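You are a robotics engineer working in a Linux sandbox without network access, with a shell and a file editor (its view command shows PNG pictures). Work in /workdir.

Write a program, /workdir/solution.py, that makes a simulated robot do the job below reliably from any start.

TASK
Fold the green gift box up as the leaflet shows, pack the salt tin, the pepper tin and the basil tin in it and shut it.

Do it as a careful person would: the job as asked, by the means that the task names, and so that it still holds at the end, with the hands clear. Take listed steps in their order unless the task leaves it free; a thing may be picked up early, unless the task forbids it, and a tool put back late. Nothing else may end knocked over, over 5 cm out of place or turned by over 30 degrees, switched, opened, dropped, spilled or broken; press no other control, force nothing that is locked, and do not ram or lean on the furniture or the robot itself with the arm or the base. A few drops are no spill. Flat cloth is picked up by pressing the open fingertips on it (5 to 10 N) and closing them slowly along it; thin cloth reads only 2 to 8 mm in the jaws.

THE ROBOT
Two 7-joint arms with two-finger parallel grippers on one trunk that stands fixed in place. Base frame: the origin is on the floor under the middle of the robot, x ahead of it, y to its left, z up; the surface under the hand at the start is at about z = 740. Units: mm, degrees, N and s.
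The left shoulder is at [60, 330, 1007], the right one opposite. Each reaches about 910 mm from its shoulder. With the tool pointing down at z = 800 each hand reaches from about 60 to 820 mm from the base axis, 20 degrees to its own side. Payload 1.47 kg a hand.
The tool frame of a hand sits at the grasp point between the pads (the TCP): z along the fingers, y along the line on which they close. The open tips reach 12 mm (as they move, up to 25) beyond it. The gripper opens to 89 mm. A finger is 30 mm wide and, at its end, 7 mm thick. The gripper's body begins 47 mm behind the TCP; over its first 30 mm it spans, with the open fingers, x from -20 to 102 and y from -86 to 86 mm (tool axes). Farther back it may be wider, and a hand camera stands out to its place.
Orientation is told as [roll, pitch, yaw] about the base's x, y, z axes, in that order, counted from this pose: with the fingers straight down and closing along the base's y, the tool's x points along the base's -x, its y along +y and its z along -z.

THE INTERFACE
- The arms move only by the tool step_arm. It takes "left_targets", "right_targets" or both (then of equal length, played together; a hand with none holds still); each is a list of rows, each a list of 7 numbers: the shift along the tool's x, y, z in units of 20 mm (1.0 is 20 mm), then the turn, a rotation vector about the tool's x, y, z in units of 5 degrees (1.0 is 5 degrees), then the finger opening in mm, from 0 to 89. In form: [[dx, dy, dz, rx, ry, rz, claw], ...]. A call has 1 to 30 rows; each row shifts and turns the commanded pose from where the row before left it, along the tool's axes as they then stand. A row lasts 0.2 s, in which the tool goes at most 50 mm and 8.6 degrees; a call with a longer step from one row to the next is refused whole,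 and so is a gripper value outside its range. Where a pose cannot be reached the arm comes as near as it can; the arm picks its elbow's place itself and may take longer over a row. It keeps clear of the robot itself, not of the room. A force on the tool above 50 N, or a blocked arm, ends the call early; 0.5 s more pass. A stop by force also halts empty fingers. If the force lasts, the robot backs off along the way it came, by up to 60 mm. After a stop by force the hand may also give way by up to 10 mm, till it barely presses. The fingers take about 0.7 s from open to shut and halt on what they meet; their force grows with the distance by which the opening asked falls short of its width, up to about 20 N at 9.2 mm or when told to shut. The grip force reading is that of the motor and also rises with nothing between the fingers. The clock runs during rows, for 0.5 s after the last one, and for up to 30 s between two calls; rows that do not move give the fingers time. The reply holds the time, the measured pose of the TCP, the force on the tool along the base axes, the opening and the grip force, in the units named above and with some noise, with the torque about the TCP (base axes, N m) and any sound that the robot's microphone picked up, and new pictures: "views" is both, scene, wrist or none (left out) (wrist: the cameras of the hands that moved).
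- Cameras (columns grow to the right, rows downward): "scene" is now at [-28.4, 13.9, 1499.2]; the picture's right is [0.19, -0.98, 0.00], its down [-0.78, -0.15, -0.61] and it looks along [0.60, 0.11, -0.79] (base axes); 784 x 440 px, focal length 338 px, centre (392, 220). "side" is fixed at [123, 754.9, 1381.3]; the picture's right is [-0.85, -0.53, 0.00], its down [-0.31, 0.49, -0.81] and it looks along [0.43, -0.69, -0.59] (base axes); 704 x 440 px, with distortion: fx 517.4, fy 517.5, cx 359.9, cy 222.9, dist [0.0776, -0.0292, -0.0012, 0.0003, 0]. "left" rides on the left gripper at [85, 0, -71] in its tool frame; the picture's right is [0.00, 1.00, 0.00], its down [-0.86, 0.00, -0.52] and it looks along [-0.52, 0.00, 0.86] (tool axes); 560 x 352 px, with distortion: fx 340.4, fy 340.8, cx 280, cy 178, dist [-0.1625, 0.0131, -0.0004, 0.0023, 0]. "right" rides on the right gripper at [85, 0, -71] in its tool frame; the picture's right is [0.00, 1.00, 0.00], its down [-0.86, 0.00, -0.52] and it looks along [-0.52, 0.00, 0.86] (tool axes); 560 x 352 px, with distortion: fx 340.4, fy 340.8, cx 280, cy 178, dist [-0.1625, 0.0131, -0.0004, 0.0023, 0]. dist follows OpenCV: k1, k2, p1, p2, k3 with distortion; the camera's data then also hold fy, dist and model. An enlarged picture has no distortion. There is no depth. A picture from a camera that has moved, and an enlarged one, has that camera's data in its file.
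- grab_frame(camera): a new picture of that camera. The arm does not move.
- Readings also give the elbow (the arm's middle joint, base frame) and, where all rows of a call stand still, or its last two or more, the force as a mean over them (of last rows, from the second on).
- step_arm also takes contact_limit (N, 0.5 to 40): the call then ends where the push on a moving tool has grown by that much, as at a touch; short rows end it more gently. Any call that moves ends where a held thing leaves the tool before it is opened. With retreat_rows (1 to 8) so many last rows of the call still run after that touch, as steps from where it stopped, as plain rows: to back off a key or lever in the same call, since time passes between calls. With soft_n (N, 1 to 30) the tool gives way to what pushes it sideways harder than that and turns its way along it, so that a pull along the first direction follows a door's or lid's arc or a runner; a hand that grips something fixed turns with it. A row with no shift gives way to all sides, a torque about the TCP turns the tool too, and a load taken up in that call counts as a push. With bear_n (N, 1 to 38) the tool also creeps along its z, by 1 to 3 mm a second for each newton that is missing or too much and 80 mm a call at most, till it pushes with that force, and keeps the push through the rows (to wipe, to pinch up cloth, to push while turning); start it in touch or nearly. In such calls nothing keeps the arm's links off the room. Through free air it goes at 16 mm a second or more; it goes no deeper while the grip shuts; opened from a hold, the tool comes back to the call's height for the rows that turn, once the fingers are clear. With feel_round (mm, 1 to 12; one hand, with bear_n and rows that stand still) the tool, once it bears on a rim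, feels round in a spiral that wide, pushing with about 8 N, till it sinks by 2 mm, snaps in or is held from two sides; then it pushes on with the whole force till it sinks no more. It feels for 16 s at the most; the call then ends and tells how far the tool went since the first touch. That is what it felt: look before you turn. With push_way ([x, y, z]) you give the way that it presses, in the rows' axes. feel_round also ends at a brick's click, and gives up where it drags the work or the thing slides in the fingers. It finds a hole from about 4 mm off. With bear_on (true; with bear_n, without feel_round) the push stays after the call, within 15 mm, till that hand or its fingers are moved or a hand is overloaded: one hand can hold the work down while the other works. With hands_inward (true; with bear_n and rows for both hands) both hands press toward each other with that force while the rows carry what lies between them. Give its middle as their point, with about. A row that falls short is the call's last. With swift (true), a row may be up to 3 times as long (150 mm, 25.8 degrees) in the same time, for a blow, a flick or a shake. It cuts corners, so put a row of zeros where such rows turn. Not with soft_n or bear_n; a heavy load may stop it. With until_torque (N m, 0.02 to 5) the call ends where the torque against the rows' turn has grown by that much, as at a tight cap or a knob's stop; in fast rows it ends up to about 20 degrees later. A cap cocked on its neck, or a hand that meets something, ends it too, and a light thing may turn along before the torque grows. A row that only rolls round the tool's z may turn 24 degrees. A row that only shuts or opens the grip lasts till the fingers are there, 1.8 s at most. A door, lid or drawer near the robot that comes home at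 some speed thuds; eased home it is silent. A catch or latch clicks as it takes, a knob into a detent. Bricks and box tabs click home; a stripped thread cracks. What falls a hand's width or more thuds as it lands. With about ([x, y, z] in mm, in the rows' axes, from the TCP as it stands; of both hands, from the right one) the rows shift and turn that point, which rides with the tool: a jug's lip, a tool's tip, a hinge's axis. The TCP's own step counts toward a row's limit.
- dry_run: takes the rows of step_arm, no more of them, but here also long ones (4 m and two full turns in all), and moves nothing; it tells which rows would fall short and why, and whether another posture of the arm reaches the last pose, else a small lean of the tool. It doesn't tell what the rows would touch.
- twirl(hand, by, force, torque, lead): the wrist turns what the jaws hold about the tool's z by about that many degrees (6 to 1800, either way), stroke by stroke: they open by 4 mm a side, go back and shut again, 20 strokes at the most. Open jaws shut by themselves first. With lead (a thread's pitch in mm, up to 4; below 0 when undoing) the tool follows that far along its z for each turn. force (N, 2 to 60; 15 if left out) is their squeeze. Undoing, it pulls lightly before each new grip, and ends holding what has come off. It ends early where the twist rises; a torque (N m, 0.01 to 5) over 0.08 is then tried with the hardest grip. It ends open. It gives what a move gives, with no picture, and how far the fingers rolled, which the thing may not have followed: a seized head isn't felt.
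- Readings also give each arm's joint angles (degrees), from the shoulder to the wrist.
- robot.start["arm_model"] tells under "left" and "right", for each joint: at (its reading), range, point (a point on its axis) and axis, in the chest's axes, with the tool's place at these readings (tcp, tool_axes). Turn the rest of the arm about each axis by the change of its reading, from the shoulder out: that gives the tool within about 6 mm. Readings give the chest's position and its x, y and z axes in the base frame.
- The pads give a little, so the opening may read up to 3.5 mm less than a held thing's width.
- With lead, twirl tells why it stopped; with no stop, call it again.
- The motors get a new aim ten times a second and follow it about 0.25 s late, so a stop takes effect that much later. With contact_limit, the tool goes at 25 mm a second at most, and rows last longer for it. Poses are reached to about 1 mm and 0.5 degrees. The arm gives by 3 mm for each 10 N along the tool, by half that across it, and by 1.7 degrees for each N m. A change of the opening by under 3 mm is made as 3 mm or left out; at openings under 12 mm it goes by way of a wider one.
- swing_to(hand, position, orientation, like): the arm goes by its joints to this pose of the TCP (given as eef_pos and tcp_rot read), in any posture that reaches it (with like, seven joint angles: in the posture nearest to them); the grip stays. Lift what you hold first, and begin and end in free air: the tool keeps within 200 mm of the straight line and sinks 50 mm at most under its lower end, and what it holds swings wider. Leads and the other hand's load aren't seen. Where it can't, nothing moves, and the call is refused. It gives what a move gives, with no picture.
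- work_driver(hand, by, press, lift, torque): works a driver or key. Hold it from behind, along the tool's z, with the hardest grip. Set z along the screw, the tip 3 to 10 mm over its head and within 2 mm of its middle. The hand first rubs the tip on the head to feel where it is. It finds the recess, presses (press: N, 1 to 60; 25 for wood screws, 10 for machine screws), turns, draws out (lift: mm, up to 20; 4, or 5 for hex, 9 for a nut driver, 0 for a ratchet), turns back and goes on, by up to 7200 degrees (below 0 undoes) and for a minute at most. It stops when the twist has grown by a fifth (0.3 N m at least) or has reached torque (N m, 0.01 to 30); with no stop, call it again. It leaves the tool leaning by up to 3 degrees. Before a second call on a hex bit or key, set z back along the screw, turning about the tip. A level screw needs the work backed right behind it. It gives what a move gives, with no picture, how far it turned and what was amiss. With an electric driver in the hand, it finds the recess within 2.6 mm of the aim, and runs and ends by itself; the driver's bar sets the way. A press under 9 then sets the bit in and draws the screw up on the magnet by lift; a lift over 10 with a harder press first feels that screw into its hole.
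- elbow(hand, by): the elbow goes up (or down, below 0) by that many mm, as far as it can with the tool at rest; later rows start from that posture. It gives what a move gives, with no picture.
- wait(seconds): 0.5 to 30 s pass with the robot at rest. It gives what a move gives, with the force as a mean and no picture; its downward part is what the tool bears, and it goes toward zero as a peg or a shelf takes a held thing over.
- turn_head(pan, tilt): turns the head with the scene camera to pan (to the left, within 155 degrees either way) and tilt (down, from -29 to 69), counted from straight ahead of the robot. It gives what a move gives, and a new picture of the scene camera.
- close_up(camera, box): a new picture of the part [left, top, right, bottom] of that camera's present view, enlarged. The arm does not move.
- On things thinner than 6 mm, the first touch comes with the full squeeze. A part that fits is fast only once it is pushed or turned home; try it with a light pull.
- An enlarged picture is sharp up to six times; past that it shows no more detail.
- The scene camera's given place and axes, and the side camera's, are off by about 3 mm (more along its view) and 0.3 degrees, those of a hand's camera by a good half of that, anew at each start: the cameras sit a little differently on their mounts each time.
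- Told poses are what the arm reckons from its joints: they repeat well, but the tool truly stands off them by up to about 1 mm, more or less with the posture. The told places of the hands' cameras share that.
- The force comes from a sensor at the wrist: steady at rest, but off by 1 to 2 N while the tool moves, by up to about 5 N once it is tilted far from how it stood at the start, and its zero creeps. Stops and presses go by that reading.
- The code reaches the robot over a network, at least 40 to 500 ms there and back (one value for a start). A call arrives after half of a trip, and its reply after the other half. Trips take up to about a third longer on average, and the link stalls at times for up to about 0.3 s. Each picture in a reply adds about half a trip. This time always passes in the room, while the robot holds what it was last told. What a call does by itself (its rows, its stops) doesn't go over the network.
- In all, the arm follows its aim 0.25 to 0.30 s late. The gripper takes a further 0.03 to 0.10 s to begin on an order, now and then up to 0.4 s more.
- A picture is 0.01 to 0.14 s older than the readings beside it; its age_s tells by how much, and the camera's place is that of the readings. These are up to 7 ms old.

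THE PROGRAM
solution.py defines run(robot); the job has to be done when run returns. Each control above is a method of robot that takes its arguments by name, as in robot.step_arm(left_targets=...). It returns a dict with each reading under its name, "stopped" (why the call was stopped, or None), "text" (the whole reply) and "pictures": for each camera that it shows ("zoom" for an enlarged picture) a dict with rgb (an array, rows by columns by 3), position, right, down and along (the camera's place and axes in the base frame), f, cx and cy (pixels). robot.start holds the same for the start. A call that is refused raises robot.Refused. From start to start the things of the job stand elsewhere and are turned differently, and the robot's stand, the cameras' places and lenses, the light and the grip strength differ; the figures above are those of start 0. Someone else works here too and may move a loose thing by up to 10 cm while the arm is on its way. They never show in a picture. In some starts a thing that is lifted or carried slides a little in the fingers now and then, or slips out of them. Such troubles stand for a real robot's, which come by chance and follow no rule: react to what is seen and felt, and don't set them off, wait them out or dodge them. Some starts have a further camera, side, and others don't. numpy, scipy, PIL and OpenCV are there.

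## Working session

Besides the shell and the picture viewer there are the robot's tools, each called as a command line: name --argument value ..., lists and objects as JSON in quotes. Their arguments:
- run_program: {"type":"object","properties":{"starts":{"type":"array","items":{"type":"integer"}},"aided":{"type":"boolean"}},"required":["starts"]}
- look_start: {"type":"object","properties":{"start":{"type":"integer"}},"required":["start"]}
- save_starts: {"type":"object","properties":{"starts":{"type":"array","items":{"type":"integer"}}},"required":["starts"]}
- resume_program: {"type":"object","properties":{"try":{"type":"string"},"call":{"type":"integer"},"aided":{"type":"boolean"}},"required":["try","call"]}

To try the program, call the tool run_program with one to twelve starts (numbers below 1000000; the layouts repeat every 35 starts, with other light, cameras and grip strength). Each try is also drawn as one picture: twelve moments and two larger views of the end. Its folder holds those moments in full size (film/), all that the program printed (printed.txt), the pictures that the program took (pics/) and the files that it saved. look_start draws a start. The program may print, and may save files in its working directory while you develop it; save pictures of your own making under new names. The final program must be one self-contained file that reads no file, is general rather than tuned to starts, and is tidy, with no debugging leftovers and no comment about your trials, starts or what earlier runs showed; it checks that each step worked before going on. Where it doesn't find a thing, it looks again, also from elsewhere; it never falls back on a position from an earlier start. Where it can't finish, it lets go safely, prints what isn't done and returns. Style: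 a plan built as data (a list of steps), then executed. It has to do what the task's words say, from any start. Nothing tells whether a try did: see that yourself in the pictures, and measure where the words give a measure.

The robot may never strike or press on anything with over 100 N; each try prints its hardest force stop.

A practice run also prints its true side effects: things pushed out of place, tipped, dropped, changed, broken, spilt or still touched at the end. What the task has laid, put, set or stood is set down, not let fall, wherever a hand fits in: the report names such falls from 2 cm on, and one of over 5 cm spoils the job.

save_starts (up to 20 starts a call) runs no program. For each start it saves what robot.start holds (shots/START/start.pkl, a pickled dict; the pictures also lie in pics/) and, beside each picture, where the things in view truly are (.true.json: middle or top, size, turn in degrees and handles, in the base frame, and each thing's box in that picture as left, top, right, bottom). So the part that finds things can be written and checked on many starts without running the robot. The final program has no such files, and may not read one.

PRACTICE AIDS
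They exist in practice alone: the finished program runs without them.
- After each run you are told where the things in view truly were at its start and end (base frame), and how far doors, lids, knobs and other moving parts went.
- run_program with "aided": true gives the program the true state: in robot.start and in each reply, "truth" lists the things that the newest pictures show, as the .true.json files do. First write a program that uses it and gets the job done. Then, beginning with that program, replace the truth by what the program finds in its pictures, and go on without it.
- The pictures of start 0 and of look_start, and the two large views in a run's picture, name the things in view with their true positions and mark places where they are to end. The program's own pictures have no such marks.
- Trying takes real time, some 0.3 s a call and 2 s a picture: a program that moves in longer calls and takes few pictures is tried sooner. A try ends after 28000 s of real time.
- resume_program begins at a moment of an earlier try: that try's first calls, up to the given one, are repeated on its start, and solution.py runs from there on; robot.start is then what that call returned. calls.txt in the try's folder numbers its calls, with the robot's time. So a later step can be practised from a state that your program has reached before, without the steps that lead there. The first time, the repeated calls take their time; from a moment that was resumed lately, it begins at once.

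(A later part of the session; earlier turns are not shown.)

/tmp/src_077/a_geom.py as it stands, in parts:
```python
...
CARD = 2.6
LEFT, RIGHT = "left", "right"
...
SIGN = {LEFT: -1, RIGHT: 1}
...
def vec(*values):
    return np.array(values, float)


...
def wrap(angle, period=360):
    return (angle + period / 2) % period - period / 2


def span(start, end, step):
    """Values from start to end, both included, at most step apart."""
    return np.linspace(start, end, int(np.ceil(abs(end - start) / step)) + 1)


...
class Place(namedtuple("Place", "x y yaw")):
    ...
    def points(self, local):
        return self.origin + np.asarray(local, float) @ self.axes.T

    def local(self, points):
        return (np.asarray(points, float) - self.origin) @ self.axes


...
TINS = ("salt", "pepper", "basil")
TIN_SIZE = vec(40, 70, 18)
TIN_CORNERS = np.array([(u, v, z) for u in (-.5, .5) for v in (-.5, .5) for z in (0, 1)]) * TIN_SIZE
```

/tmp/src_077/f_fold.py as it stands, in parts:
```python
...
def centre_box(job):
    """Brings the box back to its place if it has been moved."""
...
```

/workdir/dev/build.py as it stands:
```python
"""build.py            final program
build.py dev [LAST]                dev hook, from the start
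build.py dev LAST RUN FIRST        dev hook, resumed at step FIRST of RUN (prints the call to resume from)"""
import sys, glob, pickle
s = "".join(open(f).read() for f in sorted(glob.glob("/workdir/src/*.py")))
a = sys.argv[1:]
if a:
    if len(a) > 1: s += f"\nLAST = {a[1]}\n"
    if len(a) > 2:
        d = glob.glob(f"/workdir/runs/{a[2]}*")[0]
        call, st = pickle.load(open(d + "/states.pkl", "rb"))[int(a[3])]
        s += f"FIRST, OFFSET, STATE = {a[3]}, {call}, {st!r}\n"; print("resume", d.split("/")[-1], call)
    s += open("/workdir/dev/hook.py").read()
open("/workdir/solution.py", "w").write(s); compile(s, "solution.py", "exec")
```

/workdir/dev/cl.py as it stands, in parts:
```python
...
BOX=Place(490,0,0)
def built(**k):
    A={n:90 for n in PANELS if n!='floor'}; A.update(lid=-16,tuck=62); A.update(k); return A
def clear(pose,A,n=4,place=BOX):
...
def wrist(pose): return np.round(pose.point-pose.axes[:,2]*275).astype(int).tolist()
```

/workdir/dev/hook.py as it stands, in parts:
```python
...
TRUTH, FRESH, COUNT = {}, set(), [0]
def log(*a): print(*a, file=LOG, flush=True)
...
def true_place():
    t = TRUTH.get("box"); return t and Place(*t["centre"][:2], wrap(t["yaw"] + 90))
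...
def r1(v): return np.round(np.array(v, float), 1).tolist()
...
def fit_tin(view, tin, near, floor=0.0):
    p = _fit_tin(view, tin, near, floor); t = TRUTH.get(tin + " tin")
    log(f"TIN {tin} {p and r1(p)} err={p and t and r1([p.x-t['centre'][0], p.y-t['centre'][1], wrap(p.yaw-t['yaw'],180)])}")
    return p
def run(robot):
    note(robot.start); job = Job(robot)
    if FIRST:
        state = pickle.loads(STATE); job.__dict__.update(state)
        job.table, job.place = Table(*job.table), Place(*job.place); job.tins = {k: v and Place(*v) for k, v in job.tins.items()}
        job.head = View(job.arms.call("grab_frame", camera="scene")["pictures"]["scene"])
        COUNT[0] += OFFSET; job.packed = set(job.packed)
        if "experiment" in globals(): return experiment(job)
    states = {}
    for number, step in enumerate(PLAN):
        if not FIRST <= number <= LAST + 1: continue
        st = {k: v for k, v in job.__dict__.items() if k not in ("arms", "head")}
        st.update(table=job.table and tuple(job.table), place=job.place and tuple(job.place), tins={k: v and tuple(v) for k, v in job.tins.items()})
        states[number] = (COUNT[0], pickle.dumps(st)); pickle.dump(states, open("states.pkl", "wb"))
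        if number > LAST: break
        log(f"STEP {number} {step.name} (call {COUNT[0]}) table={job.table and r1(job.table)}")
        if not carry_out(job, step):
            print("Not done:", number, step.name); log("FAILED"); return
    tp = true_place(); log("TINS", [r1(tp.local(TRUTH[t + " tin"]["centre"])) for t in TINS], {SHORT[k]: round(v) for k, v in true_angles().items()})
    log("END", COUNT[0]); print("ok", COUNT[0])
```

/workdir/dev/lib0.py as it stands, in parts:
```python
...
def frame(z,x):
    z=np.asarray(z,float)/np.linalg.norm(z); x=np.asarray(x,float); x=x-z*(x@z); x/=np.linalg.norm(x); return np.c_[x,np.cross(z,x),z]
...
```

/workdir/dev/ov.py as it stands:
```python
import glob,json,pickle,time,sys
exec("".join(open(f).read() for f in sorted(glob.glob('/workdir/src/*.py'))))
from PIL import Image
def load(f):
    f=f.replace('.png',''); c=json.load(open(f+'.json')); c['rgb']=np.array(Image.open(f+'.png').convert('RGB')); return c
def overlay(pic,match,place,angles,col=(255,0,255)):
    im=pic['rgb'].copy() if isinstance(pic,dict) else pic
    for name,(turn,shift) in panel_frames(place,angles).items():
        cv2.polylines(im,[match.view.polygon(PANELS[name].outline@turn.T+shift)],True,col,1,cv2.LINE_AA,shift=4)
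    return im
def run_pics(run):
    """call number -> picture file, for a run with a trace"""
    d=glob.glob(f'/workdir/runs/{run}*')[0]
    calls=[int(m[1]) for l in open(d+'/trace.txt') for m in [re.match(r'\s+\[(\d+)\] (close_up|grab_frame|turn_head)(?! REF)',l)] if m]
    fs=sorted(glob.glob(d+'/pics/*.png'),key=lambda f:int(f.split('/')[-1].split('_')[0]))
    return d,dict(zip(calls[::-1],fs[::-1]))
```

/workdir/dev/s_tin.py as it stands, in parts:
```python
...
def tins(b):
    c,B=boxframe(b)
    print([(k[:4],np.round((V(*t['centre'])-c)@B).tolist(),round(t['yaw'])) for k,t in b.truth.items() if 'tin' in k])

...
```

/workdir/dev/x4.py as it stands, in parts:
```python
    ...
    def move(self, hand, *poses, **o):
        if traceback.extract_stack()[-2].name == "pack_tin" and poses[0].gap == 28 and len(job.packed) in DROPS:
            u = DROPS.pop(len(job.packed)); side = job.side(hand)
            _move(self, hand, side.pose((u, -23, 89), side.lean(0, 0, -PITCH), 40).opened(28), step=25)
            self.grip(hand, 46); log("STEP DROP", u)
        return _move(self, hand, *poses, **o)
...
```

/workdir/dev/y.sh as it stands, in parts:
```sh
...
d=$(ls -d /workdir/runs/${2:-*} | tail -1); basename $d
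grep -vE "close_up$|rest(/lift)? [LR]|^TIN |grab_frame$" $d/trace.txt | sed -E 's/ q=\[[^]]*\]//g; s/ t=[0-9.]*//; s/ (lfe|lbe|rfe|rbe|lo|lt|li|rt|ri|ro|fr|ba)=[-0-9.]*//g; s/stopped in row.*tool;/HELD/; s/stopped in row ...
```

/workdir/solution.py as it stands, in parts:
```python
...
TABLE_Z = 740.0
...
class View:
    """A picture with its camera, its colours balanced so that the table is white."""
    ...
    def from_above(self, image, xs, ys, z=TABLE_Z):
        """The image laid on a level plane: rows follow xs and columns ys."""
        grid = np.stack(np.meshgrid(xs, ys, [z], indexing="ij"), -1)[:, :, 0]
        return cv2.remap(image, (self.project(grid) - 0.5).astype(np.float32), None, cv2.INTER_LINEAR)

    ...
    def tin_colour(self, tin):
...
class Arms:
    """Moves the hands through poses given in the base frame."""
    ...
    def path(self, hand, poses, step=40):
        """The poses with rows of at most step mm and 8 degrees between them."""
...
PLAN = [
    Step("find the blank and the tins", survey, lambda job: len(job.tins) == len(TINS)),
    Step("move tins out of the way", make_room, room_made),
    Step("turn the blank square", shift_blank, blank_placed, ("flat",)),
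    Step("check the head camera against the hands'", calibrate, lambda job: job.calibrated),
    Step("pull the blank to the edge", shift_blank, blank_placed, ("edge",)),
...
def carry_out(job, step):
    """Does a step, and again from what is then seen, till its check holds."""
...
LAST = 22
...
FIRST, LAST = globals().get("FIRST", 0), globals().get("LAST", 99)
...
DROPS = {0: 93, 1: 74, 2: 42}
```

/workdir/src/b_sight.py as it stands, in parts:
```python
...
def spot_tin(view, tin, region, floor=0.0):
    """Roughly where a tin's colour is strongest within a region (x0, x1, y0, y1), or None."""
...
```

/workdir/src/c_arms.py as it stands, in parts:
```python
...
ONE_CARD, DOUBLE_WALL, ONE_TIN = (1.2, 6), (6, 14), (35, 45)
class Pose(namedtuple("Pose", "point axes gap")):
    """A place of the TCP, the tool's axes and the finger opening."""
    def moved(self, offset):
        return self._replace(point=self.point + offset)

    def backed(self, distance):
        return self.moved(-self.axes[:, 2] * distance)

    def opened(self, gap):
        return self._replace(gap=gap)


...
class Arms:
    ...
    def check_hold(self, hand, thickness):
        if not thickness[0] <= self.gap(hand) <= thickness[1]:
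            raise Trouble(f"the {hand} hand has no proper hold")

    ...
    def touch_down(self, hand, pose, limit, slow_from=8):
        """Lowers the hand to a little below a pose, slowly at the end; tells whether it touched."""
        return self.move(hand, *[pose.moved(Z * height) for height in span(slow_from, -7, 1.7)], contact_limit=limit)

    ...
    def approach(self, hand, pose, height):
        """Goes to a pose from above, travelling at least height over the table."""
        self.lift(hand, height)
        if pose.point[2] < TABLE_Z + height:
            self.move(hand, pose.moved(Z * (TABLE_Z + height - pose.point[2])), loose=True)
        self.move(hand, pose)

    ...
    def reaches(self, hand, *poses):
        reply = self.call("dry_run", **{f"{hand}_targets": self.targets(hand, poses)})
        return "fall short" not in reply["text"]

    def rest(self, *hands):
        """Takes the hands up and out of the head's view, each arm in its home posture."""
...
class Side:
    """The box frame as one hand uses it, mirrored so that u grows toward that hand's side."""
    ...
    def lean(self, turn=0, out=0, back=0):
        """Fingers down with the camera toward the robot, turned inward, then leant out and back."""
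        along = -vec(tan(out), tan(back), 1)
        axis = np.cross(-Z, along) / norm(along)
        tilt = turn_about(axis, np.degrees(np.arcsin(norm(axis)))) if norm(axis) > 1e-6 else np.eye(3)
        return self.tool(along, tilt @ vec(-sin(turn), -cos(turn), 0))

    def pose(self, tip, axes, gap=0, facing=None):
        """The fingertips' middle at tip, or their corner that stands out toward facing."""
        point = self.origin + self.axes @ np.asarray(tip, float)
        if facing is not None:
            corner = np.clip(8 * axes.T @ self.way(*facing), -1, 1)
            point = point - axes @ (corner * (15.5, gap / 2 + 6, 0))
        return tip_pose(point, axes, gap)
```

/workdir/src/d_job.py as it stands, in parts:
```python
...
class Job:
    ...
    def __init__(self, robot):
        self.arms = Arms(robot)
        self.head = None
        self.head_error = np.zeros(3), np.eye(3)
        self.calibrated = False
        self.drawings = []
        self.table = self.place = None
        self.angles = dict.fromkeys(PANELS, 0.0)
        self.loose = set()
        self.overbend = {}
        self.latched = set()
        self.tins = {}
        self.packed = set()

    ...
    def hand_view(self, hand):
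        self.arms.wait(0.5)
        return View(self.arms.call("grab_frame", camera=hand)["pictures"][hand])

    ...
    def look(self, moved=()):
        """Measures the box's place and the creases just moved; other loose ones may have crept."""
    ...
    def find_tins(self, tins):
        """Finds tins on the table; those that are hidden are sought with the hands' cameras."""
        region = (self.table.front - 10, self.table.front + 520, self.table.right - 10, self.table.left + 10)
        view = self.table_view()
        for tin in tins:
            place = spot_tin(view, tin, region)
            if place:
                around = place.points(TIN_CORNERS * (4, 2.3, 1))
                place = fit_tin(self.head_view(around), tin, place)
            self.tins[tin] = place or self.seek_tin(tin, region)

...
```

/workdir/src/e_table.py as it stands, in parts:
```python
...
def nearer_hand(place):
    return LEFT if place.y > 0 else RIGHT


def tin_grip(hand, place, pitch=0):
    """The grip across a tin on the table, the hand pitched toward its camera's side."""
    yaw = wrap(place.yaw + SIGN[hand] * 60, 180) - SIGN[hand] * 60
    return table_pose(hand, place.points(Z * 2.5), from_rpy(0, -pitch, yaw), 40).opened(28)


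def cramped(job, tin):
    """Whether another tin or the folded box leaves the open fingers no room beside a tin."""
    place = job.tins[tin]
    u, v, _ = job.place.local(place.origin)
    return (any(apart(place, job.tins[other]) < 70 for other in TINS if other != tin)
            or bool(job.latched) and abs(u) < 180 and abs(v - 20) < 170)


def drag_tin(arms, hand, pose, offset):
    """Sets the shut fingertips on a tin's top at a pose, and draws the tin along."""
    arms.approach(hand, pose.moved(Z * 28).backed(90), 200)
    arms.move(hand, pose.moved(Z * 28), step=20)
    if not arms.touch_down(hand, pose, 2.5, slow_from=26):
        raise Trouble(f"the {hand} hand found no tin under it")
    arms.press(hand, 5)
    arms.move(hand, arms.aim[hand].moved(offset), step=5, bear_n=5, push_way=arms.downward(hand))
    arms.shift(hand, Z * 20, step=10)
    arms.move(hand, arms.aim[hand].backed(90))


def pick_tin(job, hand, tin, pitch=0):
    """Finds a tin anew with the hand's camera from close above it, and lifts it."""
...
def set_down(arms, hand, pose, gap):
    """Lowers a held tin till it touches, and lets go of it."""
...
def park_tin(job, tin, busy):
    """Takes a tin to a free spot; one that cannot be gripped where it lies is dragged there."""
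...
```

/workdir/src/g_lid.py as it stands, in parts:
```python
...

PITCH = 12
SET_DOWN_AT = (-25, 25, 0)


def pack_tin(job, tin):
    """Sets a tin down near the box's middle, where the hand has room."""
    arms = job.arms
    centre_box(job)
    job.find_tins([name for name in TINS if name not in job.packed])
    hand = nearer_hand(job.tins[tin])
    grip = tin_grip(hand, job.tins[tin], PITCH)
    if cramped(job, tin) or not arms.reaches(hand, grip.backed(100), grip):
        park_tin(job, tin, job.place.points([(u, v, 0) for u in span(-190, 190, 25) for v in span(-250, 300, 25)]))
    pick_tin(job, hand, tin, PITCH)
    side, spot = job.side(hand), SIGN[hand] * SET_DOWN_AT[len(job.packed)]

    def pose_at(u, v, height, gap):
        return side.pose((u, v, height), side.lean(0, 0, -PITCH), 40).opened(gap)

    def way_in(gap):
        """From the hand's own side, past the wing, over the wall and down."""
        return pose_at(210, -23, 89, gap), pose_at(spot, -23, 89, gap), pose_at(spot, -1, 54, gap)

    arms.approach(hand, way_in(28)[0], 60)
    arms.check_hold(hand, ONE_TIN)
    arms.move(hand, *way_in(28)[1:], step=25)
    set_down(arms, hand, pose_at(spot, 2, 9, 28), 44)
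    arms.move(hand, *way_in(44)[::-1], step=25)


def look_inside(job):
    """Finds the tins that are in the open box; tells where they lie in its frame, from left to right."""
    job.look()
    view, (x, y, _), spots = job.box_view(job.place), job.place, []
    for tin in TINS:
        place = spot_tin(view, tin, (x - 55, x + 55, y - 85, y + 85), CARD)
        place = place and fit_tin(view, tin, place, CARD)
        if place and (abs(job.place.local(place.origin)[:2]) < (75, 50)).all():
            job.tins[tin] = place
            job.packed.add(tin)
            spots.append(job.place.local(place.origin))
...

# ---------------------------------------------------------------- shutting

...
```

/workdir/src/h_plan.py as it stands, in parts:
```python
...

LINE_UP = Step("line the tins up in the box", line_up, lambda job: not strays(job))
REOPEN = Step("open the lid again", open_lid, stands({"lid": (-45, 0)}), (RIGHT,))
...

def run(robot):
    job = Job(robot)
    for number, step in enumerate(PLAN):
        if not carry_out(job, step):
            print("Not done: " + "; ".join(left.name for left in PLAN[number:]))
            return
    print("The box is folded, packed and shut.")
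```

```bash
cd /workdir; for d in runs/077_*; do echo -n "$(basename $d) "; awk '/^STEP /{s=$2} s==15 && /^LOOK/{l=$0} END{print l}' $d/trace.txt | grep -oE "err=\[[^]]*\]|LID=[^ ]*|tu=[^ ]*|[lr]w=[^ ]*" | tr '\n' ' '; grep -E "set_down/touch_down" $d/trace.txt | grep -oE "p=\[[^]]*\]" | awk -F, '{printf "%s ", $3}'; echo; done; grep -h "slid\|slip" runs/07*/calls.txt | head -5; head -5 runs/077_start52/calls.txt
```

```text
077_start37 err=[-1.1, 0.3, -0.3] LID=-18/-18 tu=63/63 lw=89/89 rw=87/88  767]  772]  772]  778] 
077_start40 err=[0.1, 0.7, -0.4] LID=-17/-18? tu=63/64? lw=96/97 rw=90/90  767]  767]  772]  773]  778] 
077_start41 err=[-0.0, 1.9, 0.6] LID=-17/-18? tu=63/64 lw=87/87 rw=90/90  773]  772]  779] 
077_start43 err=[-0.8, 0.1, 0.3] LID=-15/-18? tu=59/64? lw=87/88 rw=91/91  772]  773]  777] 
077_start44 err=[0.9, 1.7, 0.4] LID=-15/-18 tu=61/62 lw=90/89 rw=91/91  772]  772]  777] 
077_start45 err=[-2.6, -0.6, 0.1] LID=-14/-15 tu=61/61 lw=89/90 rw=89/89  774]  774]  778] 
077_start46 err=[0.1, 0.7, 0.2] LID=-15/-18? tu=60/63 lw=89/89 rw=92/91  767]  773]  773]  777] 
077_start47 err=[-0.8, -0.6, 0.1] LID=-15/-19 tu=60/65 lw=91/91 rw=90/90  767]  773]  766]  773]  777] 
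077_start49 err=[-6.6, 0.3, 0.8] LID=-20/-18 tu=61/61 lw=88/88 rw=89/89  773]  773]  778] 
077_start52 err=[-1.5, 0.6, 0.0] LID=-12/-15 tu=60/62 lw=90/90 rw=92/91  766]  773]  772] 
077_start53 err=[-3.6, 1.5, 0.6] LID=-17/-19 tu=60/64 lw=86/87 rw=90/90  766]  776]  773]  778] 
077_start54 err=[-0.7, 0.1, -0.1] LID=-12/-14 tu=59/61 lw=90/89 rw=90/90  773]  773]  777] 
1 2.1 s step_arm
2 6.5 s swing_to
3 7.5 s step_arm
4 9.6 s step_arm
5 14.3 s swing_to
```

```bash
cd /workdir; cp -r src /tmp/src_082; python3 - <<'EOF'
import re
p='src/g_lid.py'; s=open(p).read()
a=s.index('PITCH = 12'); b=s.index('# ---------------------------------------------------------------- shutting')
new='''PITCH = 12
SET_DOWN_AT = (-25, 25, 0)
SLOTS = ((-53,), (-53, 53), (-41, 0, 41))


def pack_tin(job, tin):
    """Sets a tin down near the box's middle, where the hand has room."""
    arms = job.arms
    centre_box(job)
    job.find_tins([name for name in TINS if name not in job.packed])
    hand = nearer_hand(job.tins[tin])
    grip = tin_grip(hand, job.tins[tin], PITCH)
    if cramped(job, tin) or not arms.reaches(hand, grip.backed(100), grip):
        park_tin(job, tin, job.place.points([(u, v, 0) for u in span(-190, 190, 25) for v in span(-250, 300, 25)]))
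    pick_tin(job, hand, tin, PITCH)
    side, spot = job.side(hand), SIGN[hand] * SET_DOWN_AT[len(job.packed)]

    def pose_at(u, v, height, gap):
        return side.pose((u, v, height), side.lean(0, 0, -PITCH), 40).opened(gap)

    def way_in(gap):
        """From the hand's own side, past the wing, over the wall and down."""
        return [pose_at(*spot, gap) for spot in ((210, -17, 84), (52, -17, 84), (spot, -10, 80), (spot, -1, 54))]

    arms.approach(hand, way_in(28)[0], 60)
    arms.check_hold(hand, ONE_TIN)
    arms.move(hand, *way_in(28)[1:], step=25)
    set_down(arms, hand, pose_at(spot, 2, 9, 28), 44)
    arms.move(hand, *way_in(44)[::-1], step=25)


def look_inside(job):
    """Looks straight down into the open box, and notes each tin's corners in the box frame."""
    job.look()
    job.arms.move(RIGHT, Pose(job.place.points((36, -10, 245)), job.side(RIGHT).lean(90, 31), 89))
    view, (x, y, _) = job.hand_view(RIGHT), job.place
    job.arms.rest(RIGHT)
    for tin in TINS:
        rough = spot_tin(view, tin, (x - 65, x + 60, y - 90, y + 90), CARD)
        if rough:
            place = fit_tin(view, tin, rough, CARD) or rough
            job.packed[tin] = job.place.local(place.points(TIN_CORNERS))


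def tin_packed(job, tin):
    look_inside(job)
    return tin in job.packed


def strays(job):
    """Packed tins in the way of the next tin or of the lid's flaps, the last first, with their slots."""
    result = []
    for corners in reversed(job.packed.values()):
        spot, (u, v, _) = corners.mean(0), corners.T
        slot = SLOTS[len(job.packed) - 1][sum(other.mean(0)[0] < spot[0] for other in job.packed.values())]
        if len(job.packed) < len(TINS):
            fine = min(u * np.sign(slot)) > 26
        else:
            slot -= np.sign(slot) * (np.ptp(u) - TIN_SIZE[0]) / 2
            fine = max(abs(u)) < 70 and abs(spot[0] - slot) < 15
        if not fine or min(v) < -43:
            result.append((spot, vec(slot, 3, spot[2])))
    return result


def line_up(job):
    for spot, slot in strays(job):
        hand = RIGHT if spot[0] + slot[0] > 0 else LEFT
        side, u = job.side(hand), SIGN[hand] * spot[0]
        top = (u - np.clip(u / 5, 0, 10), np.clip(-16, spot[1] - 24, spot[1]), CARD + TIN_SIZE[2])
        drag_tin(job.arms, hand, side.pose(top, side.lean(0, -8, -20), facing=-Z), job.place.axes @ (slot - spot))
        job.arms.rest(hand)


def lined_up(job):
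    look_inside(job)
    return not strays(job)


'''
s=s[:a]+new+s[b:]
s=s.replace('for spot in ((210, -17, 84), (52, -17, 84), (spot, -10, 80), (spot, -1, 54))]','for tip in ((210, -17, 84), (52, -17, 84), (spot, -10, 80), (spot, -1, 54))]').replace('pose_at(*spot, gap)','pose_at(*tip, gap)')
open(p,'w').write(s)
p='src/h_plan.py'; s=open(p).read()
s=s.replace('line_up, lambda job: not strays(job))','line_up, lined_up)'); open(p,'w').write(s)
p='src/d_job.py'; s=open(p).read()
s=s.replace('self.packed = set()','self.packed = {}'); open(p,'w').write(s)
p='src/e_table.py'; s=open(p).read()
s=s.replace('''    arms.approach(hand, pose.moved(Z * 28).backed(90), 200)
    arms.move(hand, pose.moved(Z * 28), step=20)
    if not arms.touch_down(hand, pose, 2.5, slow_from=26):
''','''    arms.approach(hand, pose.moved(Z * 8).backed(110), 200)
    arms.move(hand, pose.moved(Z * 8).backed(55), step=20)
    if not arms.move(hand, pose.moved(Z * 8), step=3, contact_limit=2.5) and not arms.touch_down(hand, pose, 2.5):
''')
open(p,'w').write(s)
p='dev/hook.py'; s=open(p).read()
s=s.replace("job.packed = set(job.packed)","job.packed = job.packed if isinstance(job.packed, dict) else {}")
s=s.replace("def run(robot):",'''_look_inside = look_inside
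def look_inside(job):
    _look_inside(job); tp = true_place()
    log("INSIDE", *[f"{t}={r1(c.mean(0)[:2])}w{np.ptp(c[:, 0]):.0f}/{r1(tp.local(TRUTH[t + ' tin']['centre']))}y{wrap(TRUTH[t + ' tin']['yaw'] - tp.yaw, 180):.0f}t{TRUTH[t + ' tin']['tilt']}" for t, c in job.packed.items()])
def run(robot):''')
open(p,'w').write(s)
EOF
cat > /tmp/c.py <<'EOF'
exec(open('/workdir/dev/cl.py').read())
s=Side(RIGHT,BOX)
for lid in (-12,-15,-19):
  A=built(lid=lid)
  print('lid',lid)
  for tip in ((210,-17,84),(110,-17,84),(77,-17,84),(52,-17,84),(25,-10,80),(25,-1,54),(25,2,9),(0,-10,80),(-25,-10,80)):
    p=s.pose(tip,s.lean(0,0,-12),40).opened(44)
    print(tip,clear(p,A,3))
  print('look',clear(Pose(BOX.points((36,-10,245)),s.lean(90,31),89),A,2), wrist(Pose(BOX.points((36,-10,245)),s.lean(90,31),89)))
EOF
python3 /tmp/c.py
```

```text
lid -12
(210, -17, 84) right wing/link:71 table/tip1:81 table/tip-1:81
(110, -17, 84) right outer/tip:16 right top/tip:16 right inner/tip:16
(77, -17, 84) tuck/bump:17 right outer/tip:19 right top/tip:19
(52, -17, 84) right top/tip:16 right inner/tip:16 tuck/bump:17
(25, -10, 80) tuck/bump:11 right wing/kn:18 right wing/body:21
(25, -1, 54) right wing/body:6 tuck/bump:8 right wing/body2:11
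(25, 2, 9) right outer/link:-5 right top/link:-5 right inner/link:-5
(0, -10, 80) tuck/bump:11 left wing/link:25 right wing/link:25
(-25, -10, 80) tuck/bump:11 left wing/kn:18 left wing/body:21
look tuck/tip:22 tuck/kn:58 [480, -178, 1221]
lid -15
(210, -17, 84) right wing/link:73 table/tip1:81 table/tip-1:81
(110, -17, 84) right outer/tip:16 right top/tip:16 right inner/tip:16
(77, -17, 84) right outer/tip:19 right top/tip:19 right inner/tip:23
(52, -17, 84) right top/tip:16 right inner/tip:16 right outer/tip:17
(25, -10, 80) tuck/bump:19 right wing/kn:21 right wing/body:24
(25, -1, 54) right wing/body:9 right wing/body2:12 tuck/bump:15
(25, 2, 9) right outer/link:-5 right top/link:-5 right inner/link:-5
(0, -10, 80) tuck/bump:19 left wing/link:27 right wing/link:27
(-25, -10, 80) tuck/bump:19 left wing/kn:21 left wing/body:24
look tuck/tip:21 tuck/kn:57 [480, -178, 1221]
lid -19
(210, -17, 84) right wing/link:75 table/tip1:81 table/tip-1:81
(110, -17, 84) right outer/tip:16 right top/tip:16 right inner/tip:16
(77, -17, 84) right outer/tip:19 right top/tip:19 right inner/tip:23
(52, -17, 84) right top/tip:16 right inner/tip:16 right outer/tip:17
(25, -10, 80) right wing/kn:24 tuck/bump:28 right top/tip:29
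(25, -1, 54) right wing/body:13 right wing/body2:17 right wing/link:21
(25, 2, 9) right outer/link:-5 right top/link:-5 right inner/link:-5
(0, -10, 80) tuck/bump:28 front/tip:30 left wing/link:31
(-25, -10, 80) left wing/kn:24 tuck/bump:28 left top/tip:29
look tuck/tip:22 tuck/kn:56 [480, -178, 1221]
```

```bash
cd /workdir; python3 - <<'EOF'
p='src/g_lid.py'; s=open(p).read()
s=s.replace('''def look_inside(job):
    """Looks straight down into the open box, and notes each tin's corners in the box frame."""''','''def look_inside(job, tins):
    """Looks straight down into the open box, and notes the tins' corners in the box frame."""''')
s=s.replace('''    for tin in TINS:
        rough = spot_tin(view, tin, (x - 65, x + 60, y - 90, y + 90), CARD)''','''    for tin in tins:
        rough = spot_tin(view, tin, (x - 60, x + 55, y - 80, y + 80), CARD)''')
s=s.replace('''    look_inside(job)
    return tin in''','''    look_inside(job, [*job.packed, tin])
    return tin in''').replace('''    look_inside(job)
    return not strays''','''    look_inside(job, list(job.packed))
    return not strays''')
open(p,'w').write(s)
p='dev/hook.py'; s=open(p).read()
s=s.replace('''def look_inside(job):
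    _look_inside(job);''','''def look_inside(job, tins):
    _look_inside(job, tins);''')
open(p,'w').write(s)
EOF
python3 dev/build.py dev 22 077_start52 16
```

```text
resume 077_start52 365
```

resume_program --try "077_start52" --call 365 --aided true

```text
start 52: the program ran to its end; ended at 1174 s after 209 calls; force stops 0; side effects: none; picture: runs/083_start52/film.png
truly, at the start (base frame, mm): green gift box middle [495.0, 134.0, 741.0], turned -106.0 degrees; salt tin middle [329.0, 372.0, 749.0], turned -136.0 degrees; green gift box inside top [499.0, 133.0, 743.0], turned -106.0 degrees; pepper tin middle [633.0, -155.0, 749.0], turned -141.0 degrees; basil tin middle [359.0, -102.0, 749.0], turned 96.0 degrees; green gift box right inner wall middle [443.0, -47.0, 741.0], turned to 0.0 degrees (shut 90.0, open 0.0); green gift box right wall top middle [452.0, -15.0, 741.0], turned to 0.0 degrees (shut 90.0, open 0.0); green gift box left front ear middle [445.0, 262.0, 741.0], turned to -0.0 degrees (shut 90.0, open 0.0); green gift box right outer wall middle [462.0, 19.0, 741.0], turned to -0.0 degrees (shut 90.0, open 0.0); green gift box left wall top middle [538.0, 283.0, 741.0], turned to 0.0 degrees (shut 90.0, open 0.0); green gift box left outer wall middle [528.0, 250.0, 741.0], turned to -0.0 degrees (shut 90.0, open 0.0); green gift box left inner wall middle [548.0, 316.0, 741.0], turned to 0.0 degrees (shut 90.0, open 0.0); green gift box right back ear middle [546.0, 6.0, 741.0], turned to 0.0 degrees (shut 90.0, open 0.0); green gift box right front ear middle [384.0, 53.0, 741.0], turned to -0.0 degrees (shut 90.0, open 0.0); green gift box front wall middle [413.0, 158.0, 741.0], turned to 0.0 degrees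 (shut 90.0, open 0.0); green gift box right lid wing middle [630.0, -9.0, 741.0], turned to 0.0 degrees (shut 90.0, open 0.0)
truly, at the end (base frame, mm): green gift box middle [472.0, 48.0, 741.0], turned -90.0 degrees; salt tin middle [479.0, 91.0, 752.0], turned 179.0 degrees; green gift box inside top [476.0, 48.0, 743.0], turned -90.0 degrees; pepper tin middle [479.0, 8.0, 752.0], turned 1.0 degrees; basil tin middle [473.0, 50.0, 752.0], turned 180.0 degrees; green gift box left wall top middle [472.0, 133.0, 804.0], turned to 90.8 degrees (shut 90.0, open 0.0); green gift box left outer wall middle [472.0, 137.0, 773.0], turned to 89.6 degrees (shut 90.0, open 0.0); green gift box left lid wing middle [473.0, 125.0, 779.0], turned to 89.8 degrees (shut 90.0, open 0.0); green gift box left inner wall middle [472.0, 130.0, 773.0], turned to 88.5 degrees (shut 90.0, open 0.0); green gift box lid middle [473.0, 48.0, 802.0], turned to 91.1 degrees (shut 90.0, open 0.0); green gift box right wall top middle [473.0, -37.0, 804.0], turned to 91.6 degrees (shut 90.0, open 0.0); green gift box front wall middle [418.0, 48.0, 773.0], turned to 89.3 degrees (shut 90.0, open 0.0); green gift box tuck flap middle [421.0, 48.0, 772.0], turned to 88.5 degrees (shut 90.0, open 0.0); green gift box right outer wall middle [473.0, -40.0, 773.0], turned to 89.6 degrees (shut 90.0, open 0.0); green gift box back wall middle [526.0, 48.0, 773.0], turned to 91.1 degrees (shut 90.0, open 0.0); green gift box right inner wall middle [473.0, -33.0, 773.0], turned to 87.7 degrees (shut 90.0, open 0.0)
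truly, parts that move: green gift box right inner wall turns from 90 (shut) to 0 (open) degrees: 0 at the start, 0 to 87.7 on the way, 87.7 at the end; green gift box right wall top turns from 90 (shut) to 0 (open) degrees: 0 at the start, 0 to 91.7 on the way, 91.6 at the end; green gift box left front ear turns from 90 (shut) to 0 (open) degrees: -0 at the start, -0 to -0 on the way, -0 at the end; green gift box right outer wall turns from 90 (shut) to 0 (open) degrees: -0 at the start, -0 to 89.6 on the way, 89.6 at the end; green gift box left wall top turns from 90 (shut) to 0 (open) degrees: 0 at the start, 0 to 90.8 on the way, 90.8 at the end; green gift box left outer wall turns from 90 (shut) to 0 (open) degrees: -0 at the start, -0 to 89.6 on the way, 89.6 at the end; green gift box left inner wall turns from 90 (shut) to 0 (open) degrees: 0 at the start, 0 to 88.5 on the way, 88.5 at the end; green gift box right back ear turns from 90 (shut) to 0 (open) degrees: 0 at the start, 0 to 89.5 on the way, 89.5 at the end
Trouble in 'pack the salt tin': the left hand has no proper hold
ok 574
```

```bash
cd /workdir; grep -E "^STEP|^INSIDE|^TIN|pack_tin|set_down|pick_tin|drag_tin|let_go|held" runs/083_start52/trace.txt | sed -E 's/ q=\[[^]]*\]//g; s/ t=[0-9.]*//; s/\|.*//; s/, /,/g; s/stopped in row ([0-9]+).*changed/TOUCH\1/' | cut -c1-170 | head -90; ls runs/083_start52/pics | tail -30 | tr '\n' ' '
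```

```text
STEP 16 pack the salt tin (call 366) table=[287.8,486.2,-295.8]
TIN salt [326.3,369.2,45.0] err=[-2.7,-2.8,1.0]
TIN pepper [630.8,-152.3,39.0] err=[-2.2,2.7,0.0]
TIN basil [364.8,-237.8,0.0] err=[-0.2,2.2,0.0]
  [372] pick_tin/approach L p=[308,351,939] F=[0,0,0] g=60.0  
  [373] pick_tin/approach L p=[308,351,867] F=[0,0,1] g=60.0  
TIN salt [329.8,372.2,44.0] err=[0.8,0.2,0.0]
  [380] pack_tin/pick_tin L p=[326,368,804] F=[0,0,1] g=28.1 stopped in row 3 (left hand): the held thing left the tool;  
  [381] pack_tin/pick_tin L p=[327,368,804] F=[1,0,1] g=28.1  
  [382] let_go L p=[313,356,888] F=[0,0,0] g=28.1  
INSIDE
TIN salt [330.8,371.7,51.0] err=[-3.2,-2.3,0.0]
TIN pepper [630.8,-152.3,39.0] err=[-2.2,2.7,0.0]
TIN basil [364.8,-237.8,0.0] err=[-0.2,2.2,0.0]
  [398] pick_tin/approach L p=[314,351,940] F=[0,0,1] g=60.0  
  [399] pick_tin/approach L p=[315,351,867] F=[1,1,0] g=60.0  
TIN salt [333.8,375.2,51.0] err=[-0.2,1.2,0.0]
  [406] pack_tin/pick_tin L p=[330,371,805] F=[1,1,0] g=39.9  
  [407] pack_tin/approach L p=[457,258,847] F=[1,0,0] g=39.9  
  [408] pack_tin L p=[476,74,817] F=[1,1,0] g=39.9  
  [409] pack_tin/set_down L p=[479,74,793] F=[1,0,0] g=39.9  
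  [410] set_down/touch_down L p=[479,73,773] F=[0,1,2] g=39.9 TOUCH9  
  [411] set_down/grip L p=[479,74,773] F=[0,1,1] g=44.1  
  [412] pack_tin/set_down L p=[478,74,798] F=[1,1,0] g=44.1  
  [413] pack_tin L p=[456,259,848] F=[1,1,1] g=44.1  
TIN salt [480.0,72.6,1.0] err=[-3.0,-0.4,0.0]
INSIDE salt=[-24.0,-1.6]w40/[-25.0,-0.6,12.0]y0t0
STEP 17 line the tins up in the box (call 423) table=[287.8,486.2,-295.8]
  [424] drag_tin/approach L p=[434,55,940] F=[1,0,1] g=0.0  
  [425] drag_tin/approach L p=[435,56,901] F=[1,1,1] g=0.0  
  [426] line_up/drag_tin L p=[453,63,849] F=[1,0,1] g=0.0  
  [427] line_up/drag_tin L p=[472,69,798] F=[0,1,1] g=0.0  
  [428] drag_tin/touch_down L p=[472,70,789] F=[0,1,1] g=0.0 TOUCH8  
  [429] drag_tin/press L p=[472,70,789] F=[-1,2,6] g=0.0  
  [430] line_up/drag_tin L p=[476,98,789] F=[0,-1,5] g=0.0  
  [431] line_up/drag_tin L p=[476,100,807] F=[1,1,1] g=0.0  
  [432] line_up/drag_tin L p=[446,87,891] F=[0,1,1] g=0.0  
TIN salt [484.6,101.6,1.0] err=[-2.5,0.6,1.0]
INSIDE salt=[-53.0,3.3]w40/[-52.9,3.9,12.0]y-1t0
STEP 18 pack the pepper tin (call 442) table=[287.8,486.2,-295.8]
TIN pepper [630.8,-152.3,39.0] err=[-2.2,2.7,0.0]
TIN basil [364.8,-237.8,0.0] err=[-0.2,2.2,0.0]
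  [447] pick_tin/approach R p=[651,-136,940] F=[0,0,0] g=59.7  
  [448] pick_tin/approach R p=[651,-136,868] F=[0,0,0] g=59.7  
TIN pepper [631.8,-153.8,39.0] err=[-1.2,1.2,0.0]
  [455] pack_tin/pick_tin R p=[635,-150,804] F=[0,0,0] g=39.9  
  [456] pack_tin/approach R p=[464,-162,848] F=[0,0,0] g=39.9  
  [457] pack_tin R p=[477,24,817] F=[0,0,0] g=39.9  
  [458] pack_tin/set_down R p=[480,24,793] F=[0,0,0] g=39.9  
  [459] set_down/touch_down R p=[480,25,773] F=[0,0,1] g=39.9 TOUCH9 
  [460] set_down/grip R p=[480,24,773] F=[0,0,0] g=44.1  
  [461] pack_tin/set_down R p=[480,24,798] F=[0,0,0] g=44.1  
  [462] pack_tin R p=[462,-162,848] F=[1,0,0] g=44.1  
TIN salt [484.3,101.1,0.0] err=[-2.7,0.1,0.0]
TIN pepper [482.8,24.1,1.0] err=[-2.2,-0.9,0.0]
INSIDE salt=[-52.5,2.9]w41/[-52.9,3.9,12.0]y-1t0 pepper=[24.5,0.1]w40/[23.0,0.6,12.0]y0t0
STEP 19 line the tins up in the box (call 472) table=[287.8,486.2,-295.8]
  [473] drag_tin/approach R p=[435,41,940] F=[0,0,0] g=0.0  
  [474] drag_tin/approach R p=[435,40,900] F=[0,0,0] g=0.0  
  [475] line_up/drag_tin R p=[454,34,848] F=[0,0,0] g=0.0  
  [476] line_up/drag_tin R p=[473,27,797] F=[0,0,0] g=0.0  
  [477] drag_tin/touch_down R p=[472,28,789] F=[0,0,0] g=0.0 TOUCH8 
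  [478] drag_tin/press R p=[472,28,789] F=[0,-1,6] g=0.0  
  [479] line_up/drag_tin R p=[477,1,789] F=[0,2,5] g=0.0  
  [480] line_up/drag_tin R p=[476,-1,806] F=[0,0,0] g=0.0  
  [481] line_up/drag_tin R p=[446,8,890] F=[0,0,0] g=0.0  
TIN salt [484.3,101.1,0.0] err=[-2.7,0.1,0.0]
TIN pepper [486.3,-2.9,0.0] err=[-2.7,-0.9,-1.0]
INSIDE salt=[-52.5,2.9]w41/[-52.9,3.9,12.0]y-1t0 pepper=[51.6,3.1]w41/[50.1,4.1,12.0]y0t0
STEP 20 pack the basil tin (call 491) table=[287.8,486.2,-295.8]
TIN basil [364.8,-237.8,0.0] err=[-0.2,2.2,0.0]
  [495] pick_tin/approach R p=[339,-237,940] F=[0,0,0] g=60.0  
  [496] pick_tin/approach R p=[339,-237,867] F=[0,0,0] g=60.0  
TIN basil [366.8,-241.8,0.0] err=[1.8,-1.8,0.0]
  [503] pack_tin/pick_tin R p=[362,-241,805] F=[0,0,0] g=39.9  
  [504] pack_tin/approach R p=[464,-162,847] F=[0,0,0] g=39.9  
  [505] pack_tin R p=[476,48,817] F=[0,0,0] g=39.9  
  [506] pack_tin/set_down R p=[479,48,792] F=[0,0,0] g=39.9  
  [507] set_down/touch_down R p=[479,49,777] F=[0,0,0] g=39.9 TOUCH6 
  [508] set_down/grip R p=[479,48,777] F=[0,0,0] g=44.1  
  [509] pack_tin/set_down R p=[479,48,802] F=[0,0,0] g=44.1  
  [510] pack_tin R p=[464,-163,848] F=[0,0,0] g=44.1  
TIN salt [484.8,101.6,0.0] err=[-2.2,0.6,0.0]
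TIN pepper [486.8,-3.9,1.0] err=[-2.2,-1.9,0.0]
TIN basil [479.8,49.1,1.0] err=[-2.2,0.1,0.0]
INSIDE salt=[-52.9,3.4]w41/[-52.9,3.9,12.0]y-1t0 pepper=[52.6,3.6]w40/[50.1,4.1,12.0]y0t0 basil=[-0.5,-2.5]w40/[-1.0,-2.0,12.0]y0t0
STEP 21 line the tins up in the box (call 520) table=[287.8,486.2,-295.8]
  [521] drag_tin/approach R p=[437,17,939] F=[1,-1,0] g=0.0  
  [522] drag_tin/approach R p=[436,18,900] F=[0,0,0] g=0.0  
  [523] line_up/drag_tin R p=[454,10,848] F=[0,0,0] g=0.0  
498_zoom.json 498_zoom.png 499_zoom.json 499_zoom.png 504_right.json 504_right.png 521_zoom.json 521_zoom.png 524_right.json 524_right.png 540_zoom.json 540_zoom.png 544_right.json 544_right.png 548_zoom.json 548_zoom.png 549_zoom.json 549_zoom.png 554_right.json 554_right.png 570_zoom.json 570_zoom.png 573_right.json 573_right.png 602_zoom.json 602_zoom.png 605_right.json 605_right.png 632_zoom.json 632_zoom.png 
```

View /workdir/runs/083_start52/pics/573_right.png

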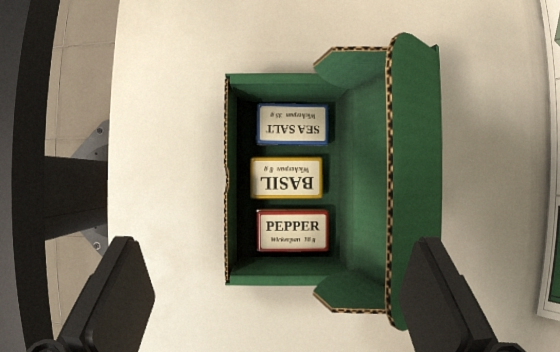

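```bash
cd /workdir; cat > dev/top.py <<'EOF'
exec(open('/workdir/dev/ov.py').read())
for run in sys.argv[1:]:
  for d in sorted(glob.glob(f'/workdir/runs/{run}*')):
    for f in sorted(glob.glob(d+'/pics/*_right.png'),key=lambda f:int(f.split('/')[-1].split('_')[0])):
        pic=load(f)
        if pic['along'][2]>-0.99 or pic['position'][2]<1050: continue
        v=View(pic); x,y=pic['position'][0]+10,pic['position'][1]
        out=[]
        for tin in TINS:
            xs,ys=np.arange(x-60,x+55,2.),np.arange(y-80,y+80,2.)
            seen=v.from_above(v.tin_colour(tin),xs,ys,TABLE_Z+11.6)
            w=cv2.GaussianBlur(seen,(0,0),12,borderType=cv2.BORDER_CONSTANT)
            r,c=np.unravel_index(np.argmax(w),w.shape)
            out.append(f"{tin} {w.max():.3f} u={y-ys[c]:.0f} v={xs[r]-x:.0f}")
        print(f.split('/')[-3],f.split('/')[-1],*out,sep=' | ')
EOF
python3 dev/top.py 083
cat > dev/x4.py <<'EOF'

_move = Arms.move
def experiment(job):
    def move(self, hand, *poses, **o):
        if traceback.extract_stack()[-2].name == "pack_tin" and poses[0].gap == 28 and DROPS.get(len(job.packed)):
            u = DROPS[len(job.packed)].pop(0); side = job.side(hand)
            rows = self.path(hand, poses, 25); us = [SIGN[hand] * job.place.local(p.point)[0] for p in rows]
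            at = lambda w: Pose(np.array([np.interp(-w, [-x for x in us], [p.point[i] for p in rows]) for i in range(3)]), rows[0].axes, 28)
            _move(self, hand, at(u + 8), step=25); _move(self, hand, at(u + 8).opened(37), at(u + 8).opened(37))
            _move(self, hand, at(u).opened(50), at(u - 8).opened(50)); log("STEP DROP", u)
        return _move(self, hand, *poses, **o)
    Arms.move = move
    for step in PLAN[16:LAST + 1]:
        log("STEP", step.name)
        if not carry_out(job, step): print("FAILED", step.name); return
    print("ok")
EOF
cat > dev/z.sh <<'EOF'
#!/bin/bash
d=$(ls -d /workdir/runs/${2:-*} | tail -1); basename $d
grep -E "^STEP|^INSIDE|^TIN .* None|${1:-drag_tin/touch|line_up/drag_tin.*stopped}" $d/trace.txt | sed -E 's/ q=\[[^]]*\]//g; s/ t=[0-9.]*//; s/\|.*//; s/, /,/g; s/stopped in row ([0-9]+).*changed/TOUCH\1/; s/table=.*//' | cut -c1-190
EOF
chmod +x dev/z.sh
python3 dev/build.py dev 21 077_start52 16; cat dev/x4.py >> solution.py; echo 'DROPS = {0: [74], 1: [62], 2: [40]}' >> solution.py
```

```text
083_start52 | 441_right.png | salt 0.000 u=80 v=-60 | pepper 0.000 u=80 v=-60 | basil 0.000 u=70 v=-60
083_start52 | 473_right.png | salt 0.082 u=-24 v=-8 | pepper 0.000 u=80 v=-60 | basil 0.000 u=78 v=-58
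083_start52 | 493_right.png | salt 0.085 u=-44 v=-2 | pepper 0.000 u=80 v=-60 | basil 0.001 u=68 v=-60
083_start52 | 524_right.png | salt 0.085 u=-44 v=0 | pepper 0.090 u=22 v=-8 | basil 0.001 u=38 v=-60
083_start52 | 544_right.png | salt 0.085 u=-42 v=-2 | pepper 0.098 u=52 v=0 | basil 0.001 u=50 v=-60
083_start52 | 573_right.png | salt 0.085 u=-44 v=2 | pepper 0.091 u=52 v=0 | basil 0.099 u=-2 v=4
083_start52 | 605_right.png | salt 0.072 u=-38 v=-10 | pepper 0.082 u=50 v=-12 | basil 0.095 u=12 v=8
resume 077_start52 365
```

resume_program --try "077_start52" --call 365 --aided true

```text
start 52: the program ran to its end; ended at 1075 s after 155 calls; force stops 0; side effects: gb salt was dropped, not set down; gb pepper was dropped, not set down; salt tin was let fall 5 cm into its place; pepper tin was let fall 6 cm into its place; picture: runs/084_start52/film.png
truly, at the start (base frame, mm): green gift box middle [495.0, 134.0, 741.0], turned -106.0 degrees; salt tin middle [329.0, 372.0, 749.0], turned -136.0 degrees; green gift box inside top [499.0, 133.0, 743.0], turned -106.0 degrees; pepper tin middle [633.0, -155.0, 749.0], turned -141.0 degrees; basil tin middle [359.0, -102.0, 749.0], turned 96.0 degrees; green gift box right inner wall middle [443.0, -47.0, 741.0], turned to 0.0 degrees (shut 90.0, open 0.0); green gift box right wall top middle [452.0, -15.0, 741.0], turned to 0.0 degrees (shut 90.0, open 0.0); green gift box left front ear middle [445.0, 262.0, 741.0], turned to -0.0 degrees (shut 90.0, open 0.0); green gift box right outer wall middle [462.0, 19.0, 741.0], turned to -0.0 degrees (shut 90.0, open 0.0); green gift box left wall top middle [538.0, 283.0, 741.0], turned to 0.0 degrees (shut 90.0, open 0.0); green gift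 box left outer wall middle [528.0, 250.0, 741.0], turned to -0.0 degrees (shut 90.0, open 0.0); green gift box left inner wall middle [548.0, 316.0, 741.0], turned to 0.0 degrees (shut 90.0, open 0.0); green gift box right back ear middle [546.0, 6.0, 741.0], turned to 0.0 degrees (shut 90.0, open 0.0); green gift box right front ear middle [384.0, 53.0, 741.0], turned to -0.0 degrees (shut 90.0, open 0.0); green gift box front wall middle [413.0, 158.0, 741.0], turned to 0.0 degrees (shut 90.0, open 0.0); green gift box right lid wing middle [630.0, -9.0, 741.0], turned to 0.0 degrees (shut 90.0, open 0.0)
truly, at the end (base frame, mm): green gift box middle [487.0, 38.0, 741.0], turned -89.0 degrees; salt tin middle [490.0, 95.0, 752.0], turned 179.0 degrees; green gift box inside top [491.0, 38.0, 743.0], turned -89.0 degrees; pepper tin middle [490.0, -3.0, 752.0], turned -42.0 degrees; basil tin middle [365.0, -240.0, 749.0], turned -180.0 degrees; green gift box left lid wing middle [530.0, 116.0, 861.0], turned to 89.8 degrees (shut 90.0, open 0.0); green gift box left wall top middle [485.0, 123.0, 804.0], turned to 90.8 degrees (shut 90.0, open 0.0); green gift box left outer wall middle [485.0, 126.0, 773.0], turned to 89.6 degrees (shut 90.0, open 0.0); green gift box tuck flap middle [547.0, 39.0, 925.0], turned to 62.2 degrees (shut 90.0, open 0.0); green gift box left inner wall middle [485.0, 119.0, 773.0], turned to 88.5 degrees (shut 90.0, open 0.0); green gift box right lid wing middle [533.0, -37.0, 861.0], turned to 91.3 degrees (shut 90.0, open 0.0); green gift box lid middle [554.0, 39.0, 855.0], turned to -15.5 degrees (shut 90.0, open 0.0); green gift box right wall top middle [489.0, -47.0, 804.0], turned to 91.7 degrees (shut 90.0, open 0.0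); green gift box right outer wall middle [489.0, -51.0, 773.0], turned to 89.6 degrees (shut 90.0, open 0.0); green gift box right inner wall middle [489.0, -43.0, 773.0], turned to 87.7 degrees (shut 90.0, open 0.0); green gift box front wall middle [433.0, 37.0, 773.0], turned to 89.5 degrees (shut 90.0, open 0.0)
truly, parts that move: green gift box right inner wall turns from 90 (shut) to 0 (open) degrees: 0 at the start, 0 to 87.7 on the way, 87.7 at the end; green gift box right wall top turns from 90 (shut) to 0 (open) degrees: 0 at the start, 0 to 91.7 on the way, 91.7 at the end; green gift box left front ear turns from 90 (shut) to 0 (open) degrees: -0 at the start, -0 to -0 on the way, -0 at the end; green gift box right outer wall turns from 90 (shut) to 0 (open) degrees: -0 at the start, -0 to 89.6 on the way, 89.6 at the end; green gift box left wall top turns from 90 (shut) to 0 (open) degrees: 0 at the start, 0 to 90.8 on the way, 90.8 at the end; green gift box left outer wall turns from 90 (shut) to 0 (open) degrees: -0 at the start, -0 to 89.6 on the way, 89.6 at the end; green gift box left inner wall turns from 90 (shut) to 0 (open) degrees: 0 at the start, 0 to 88.5 on the way, 88.5 at the end; green gift box right back ear turns from 90 (shut) to 0 (open) degrees: 0 at the start, 0 to 89.5 on the way, 89.5 at the end
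Trouble in 'pack the salt tin': the left hand has no proper hold
Trouble in 'pack the pepper tin': the right hand has no proper hold
FAILED line the tins up in the box
```

```bash
cd /workdir; dev/z.sh; python3 dev/top.py 084
```

```text
084_start52
STEP pack the salt tin
STEP DROP 74
INSIDE salt=[-45.2,-12.3]w45/[-45.2,-10.2,12.0]y4t180
STEP line the tins up in the box
  [401] drag_tin/touch_down L p=[471,87,789] F=[1,1,1] g=0.0 TOUCH8  
INSIDE salt=[-51.5,3.3]w45/[-51.9,3.9,12.0]y4t180
STEP pack the pepper tin
STEP DROP 62
INSIDE salt=[-55.0,3.1]w43/[-55.9,4.0,12.0]y-2t180 pepper=[3.7,-14.1]w77/[1.8,-12.0,20.0]y-44t152
STEP line the tins up in the box
  [449] drag_tin/touch_down R p=[473,44,797] F=[0,0,0] g=0.0 TOUCH4 
INSIDE salt=[-56.4,3.1]w41/[-56.9,5.0,12.0]y-2t180 pepper=[30.0,-0.6]w77/[29.0,0.5,12.0]y-44t180
  [468] drag_tin/touch_down R p=[474,22,789] F=[0,0,0] g=0.0 TOUCH8 
INSIDE salt=[-55.9,2.9]w42/[-56.9,5.0,12.0]y-2t180 pepper=[42.0,0.5]w78/[41.0,2.3,12.0]y-43t180
  [487] drag_tin/touch_down R p=[475,8,789] F=[0,0,0] g=0.0 TOUCH8 
INSIDE salt=[-55.9,3.4]w43/[-56.9,4.0,12.0]y-2t180 pepper=[42.5,0.5]w76/[40.0,2.3,12.0]y-43t180
  [506] drag_tin/touch_down R p=[476,4,789] F=[0,0,0] g=0.0 TOUCH8 
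INSIDE salt=[-55.4,3.5]w41/[-56.9,4.0,12.0]y-2t180 pepper=[42.0,0.8]w77/[41.0,2.3,12.0]y-43t180
084_start52 | 445_right.png | salt 0.496 u=-44 v=-10 | pepper 0.000 u=80 v=-60 | basil 0.000 u=78 v=-60
084_start52 | 465_right.png | salt 0.529 u=-50 v=2 | pepper 0.000 u=80 v=-60 | basil 0.000 u=4 v=-60
084_start52 | 495_right.png | salt 0.532 u=-56 v=2 | pepper 0.524 u=4 v=-14 | basil 0.001 u=6 v=-60
084_start52 | 515_right.png | salt 0.530 u=-56 v=2 | pepper 0.526 u=32 v=0 | basil 0.001 u=44 v=-60
084_start52 | 534_right.png | salt 0.530 u=-56 v=2 | pepper 0.527 u=44 v=2 | basil 0.001 u=68 v=-60
084_start52 | 554_right.png | salt 0.527 u=-56 v=2 | pepper 0.525 u=44 v=2 | basil 0.000 u=12 v=-60
084_start52 | 574_right.png | salt 0.532 u=-56 v=2 | pepper 0.526 u=44 v=2 | basil 0.001 u=68 v=-60
```

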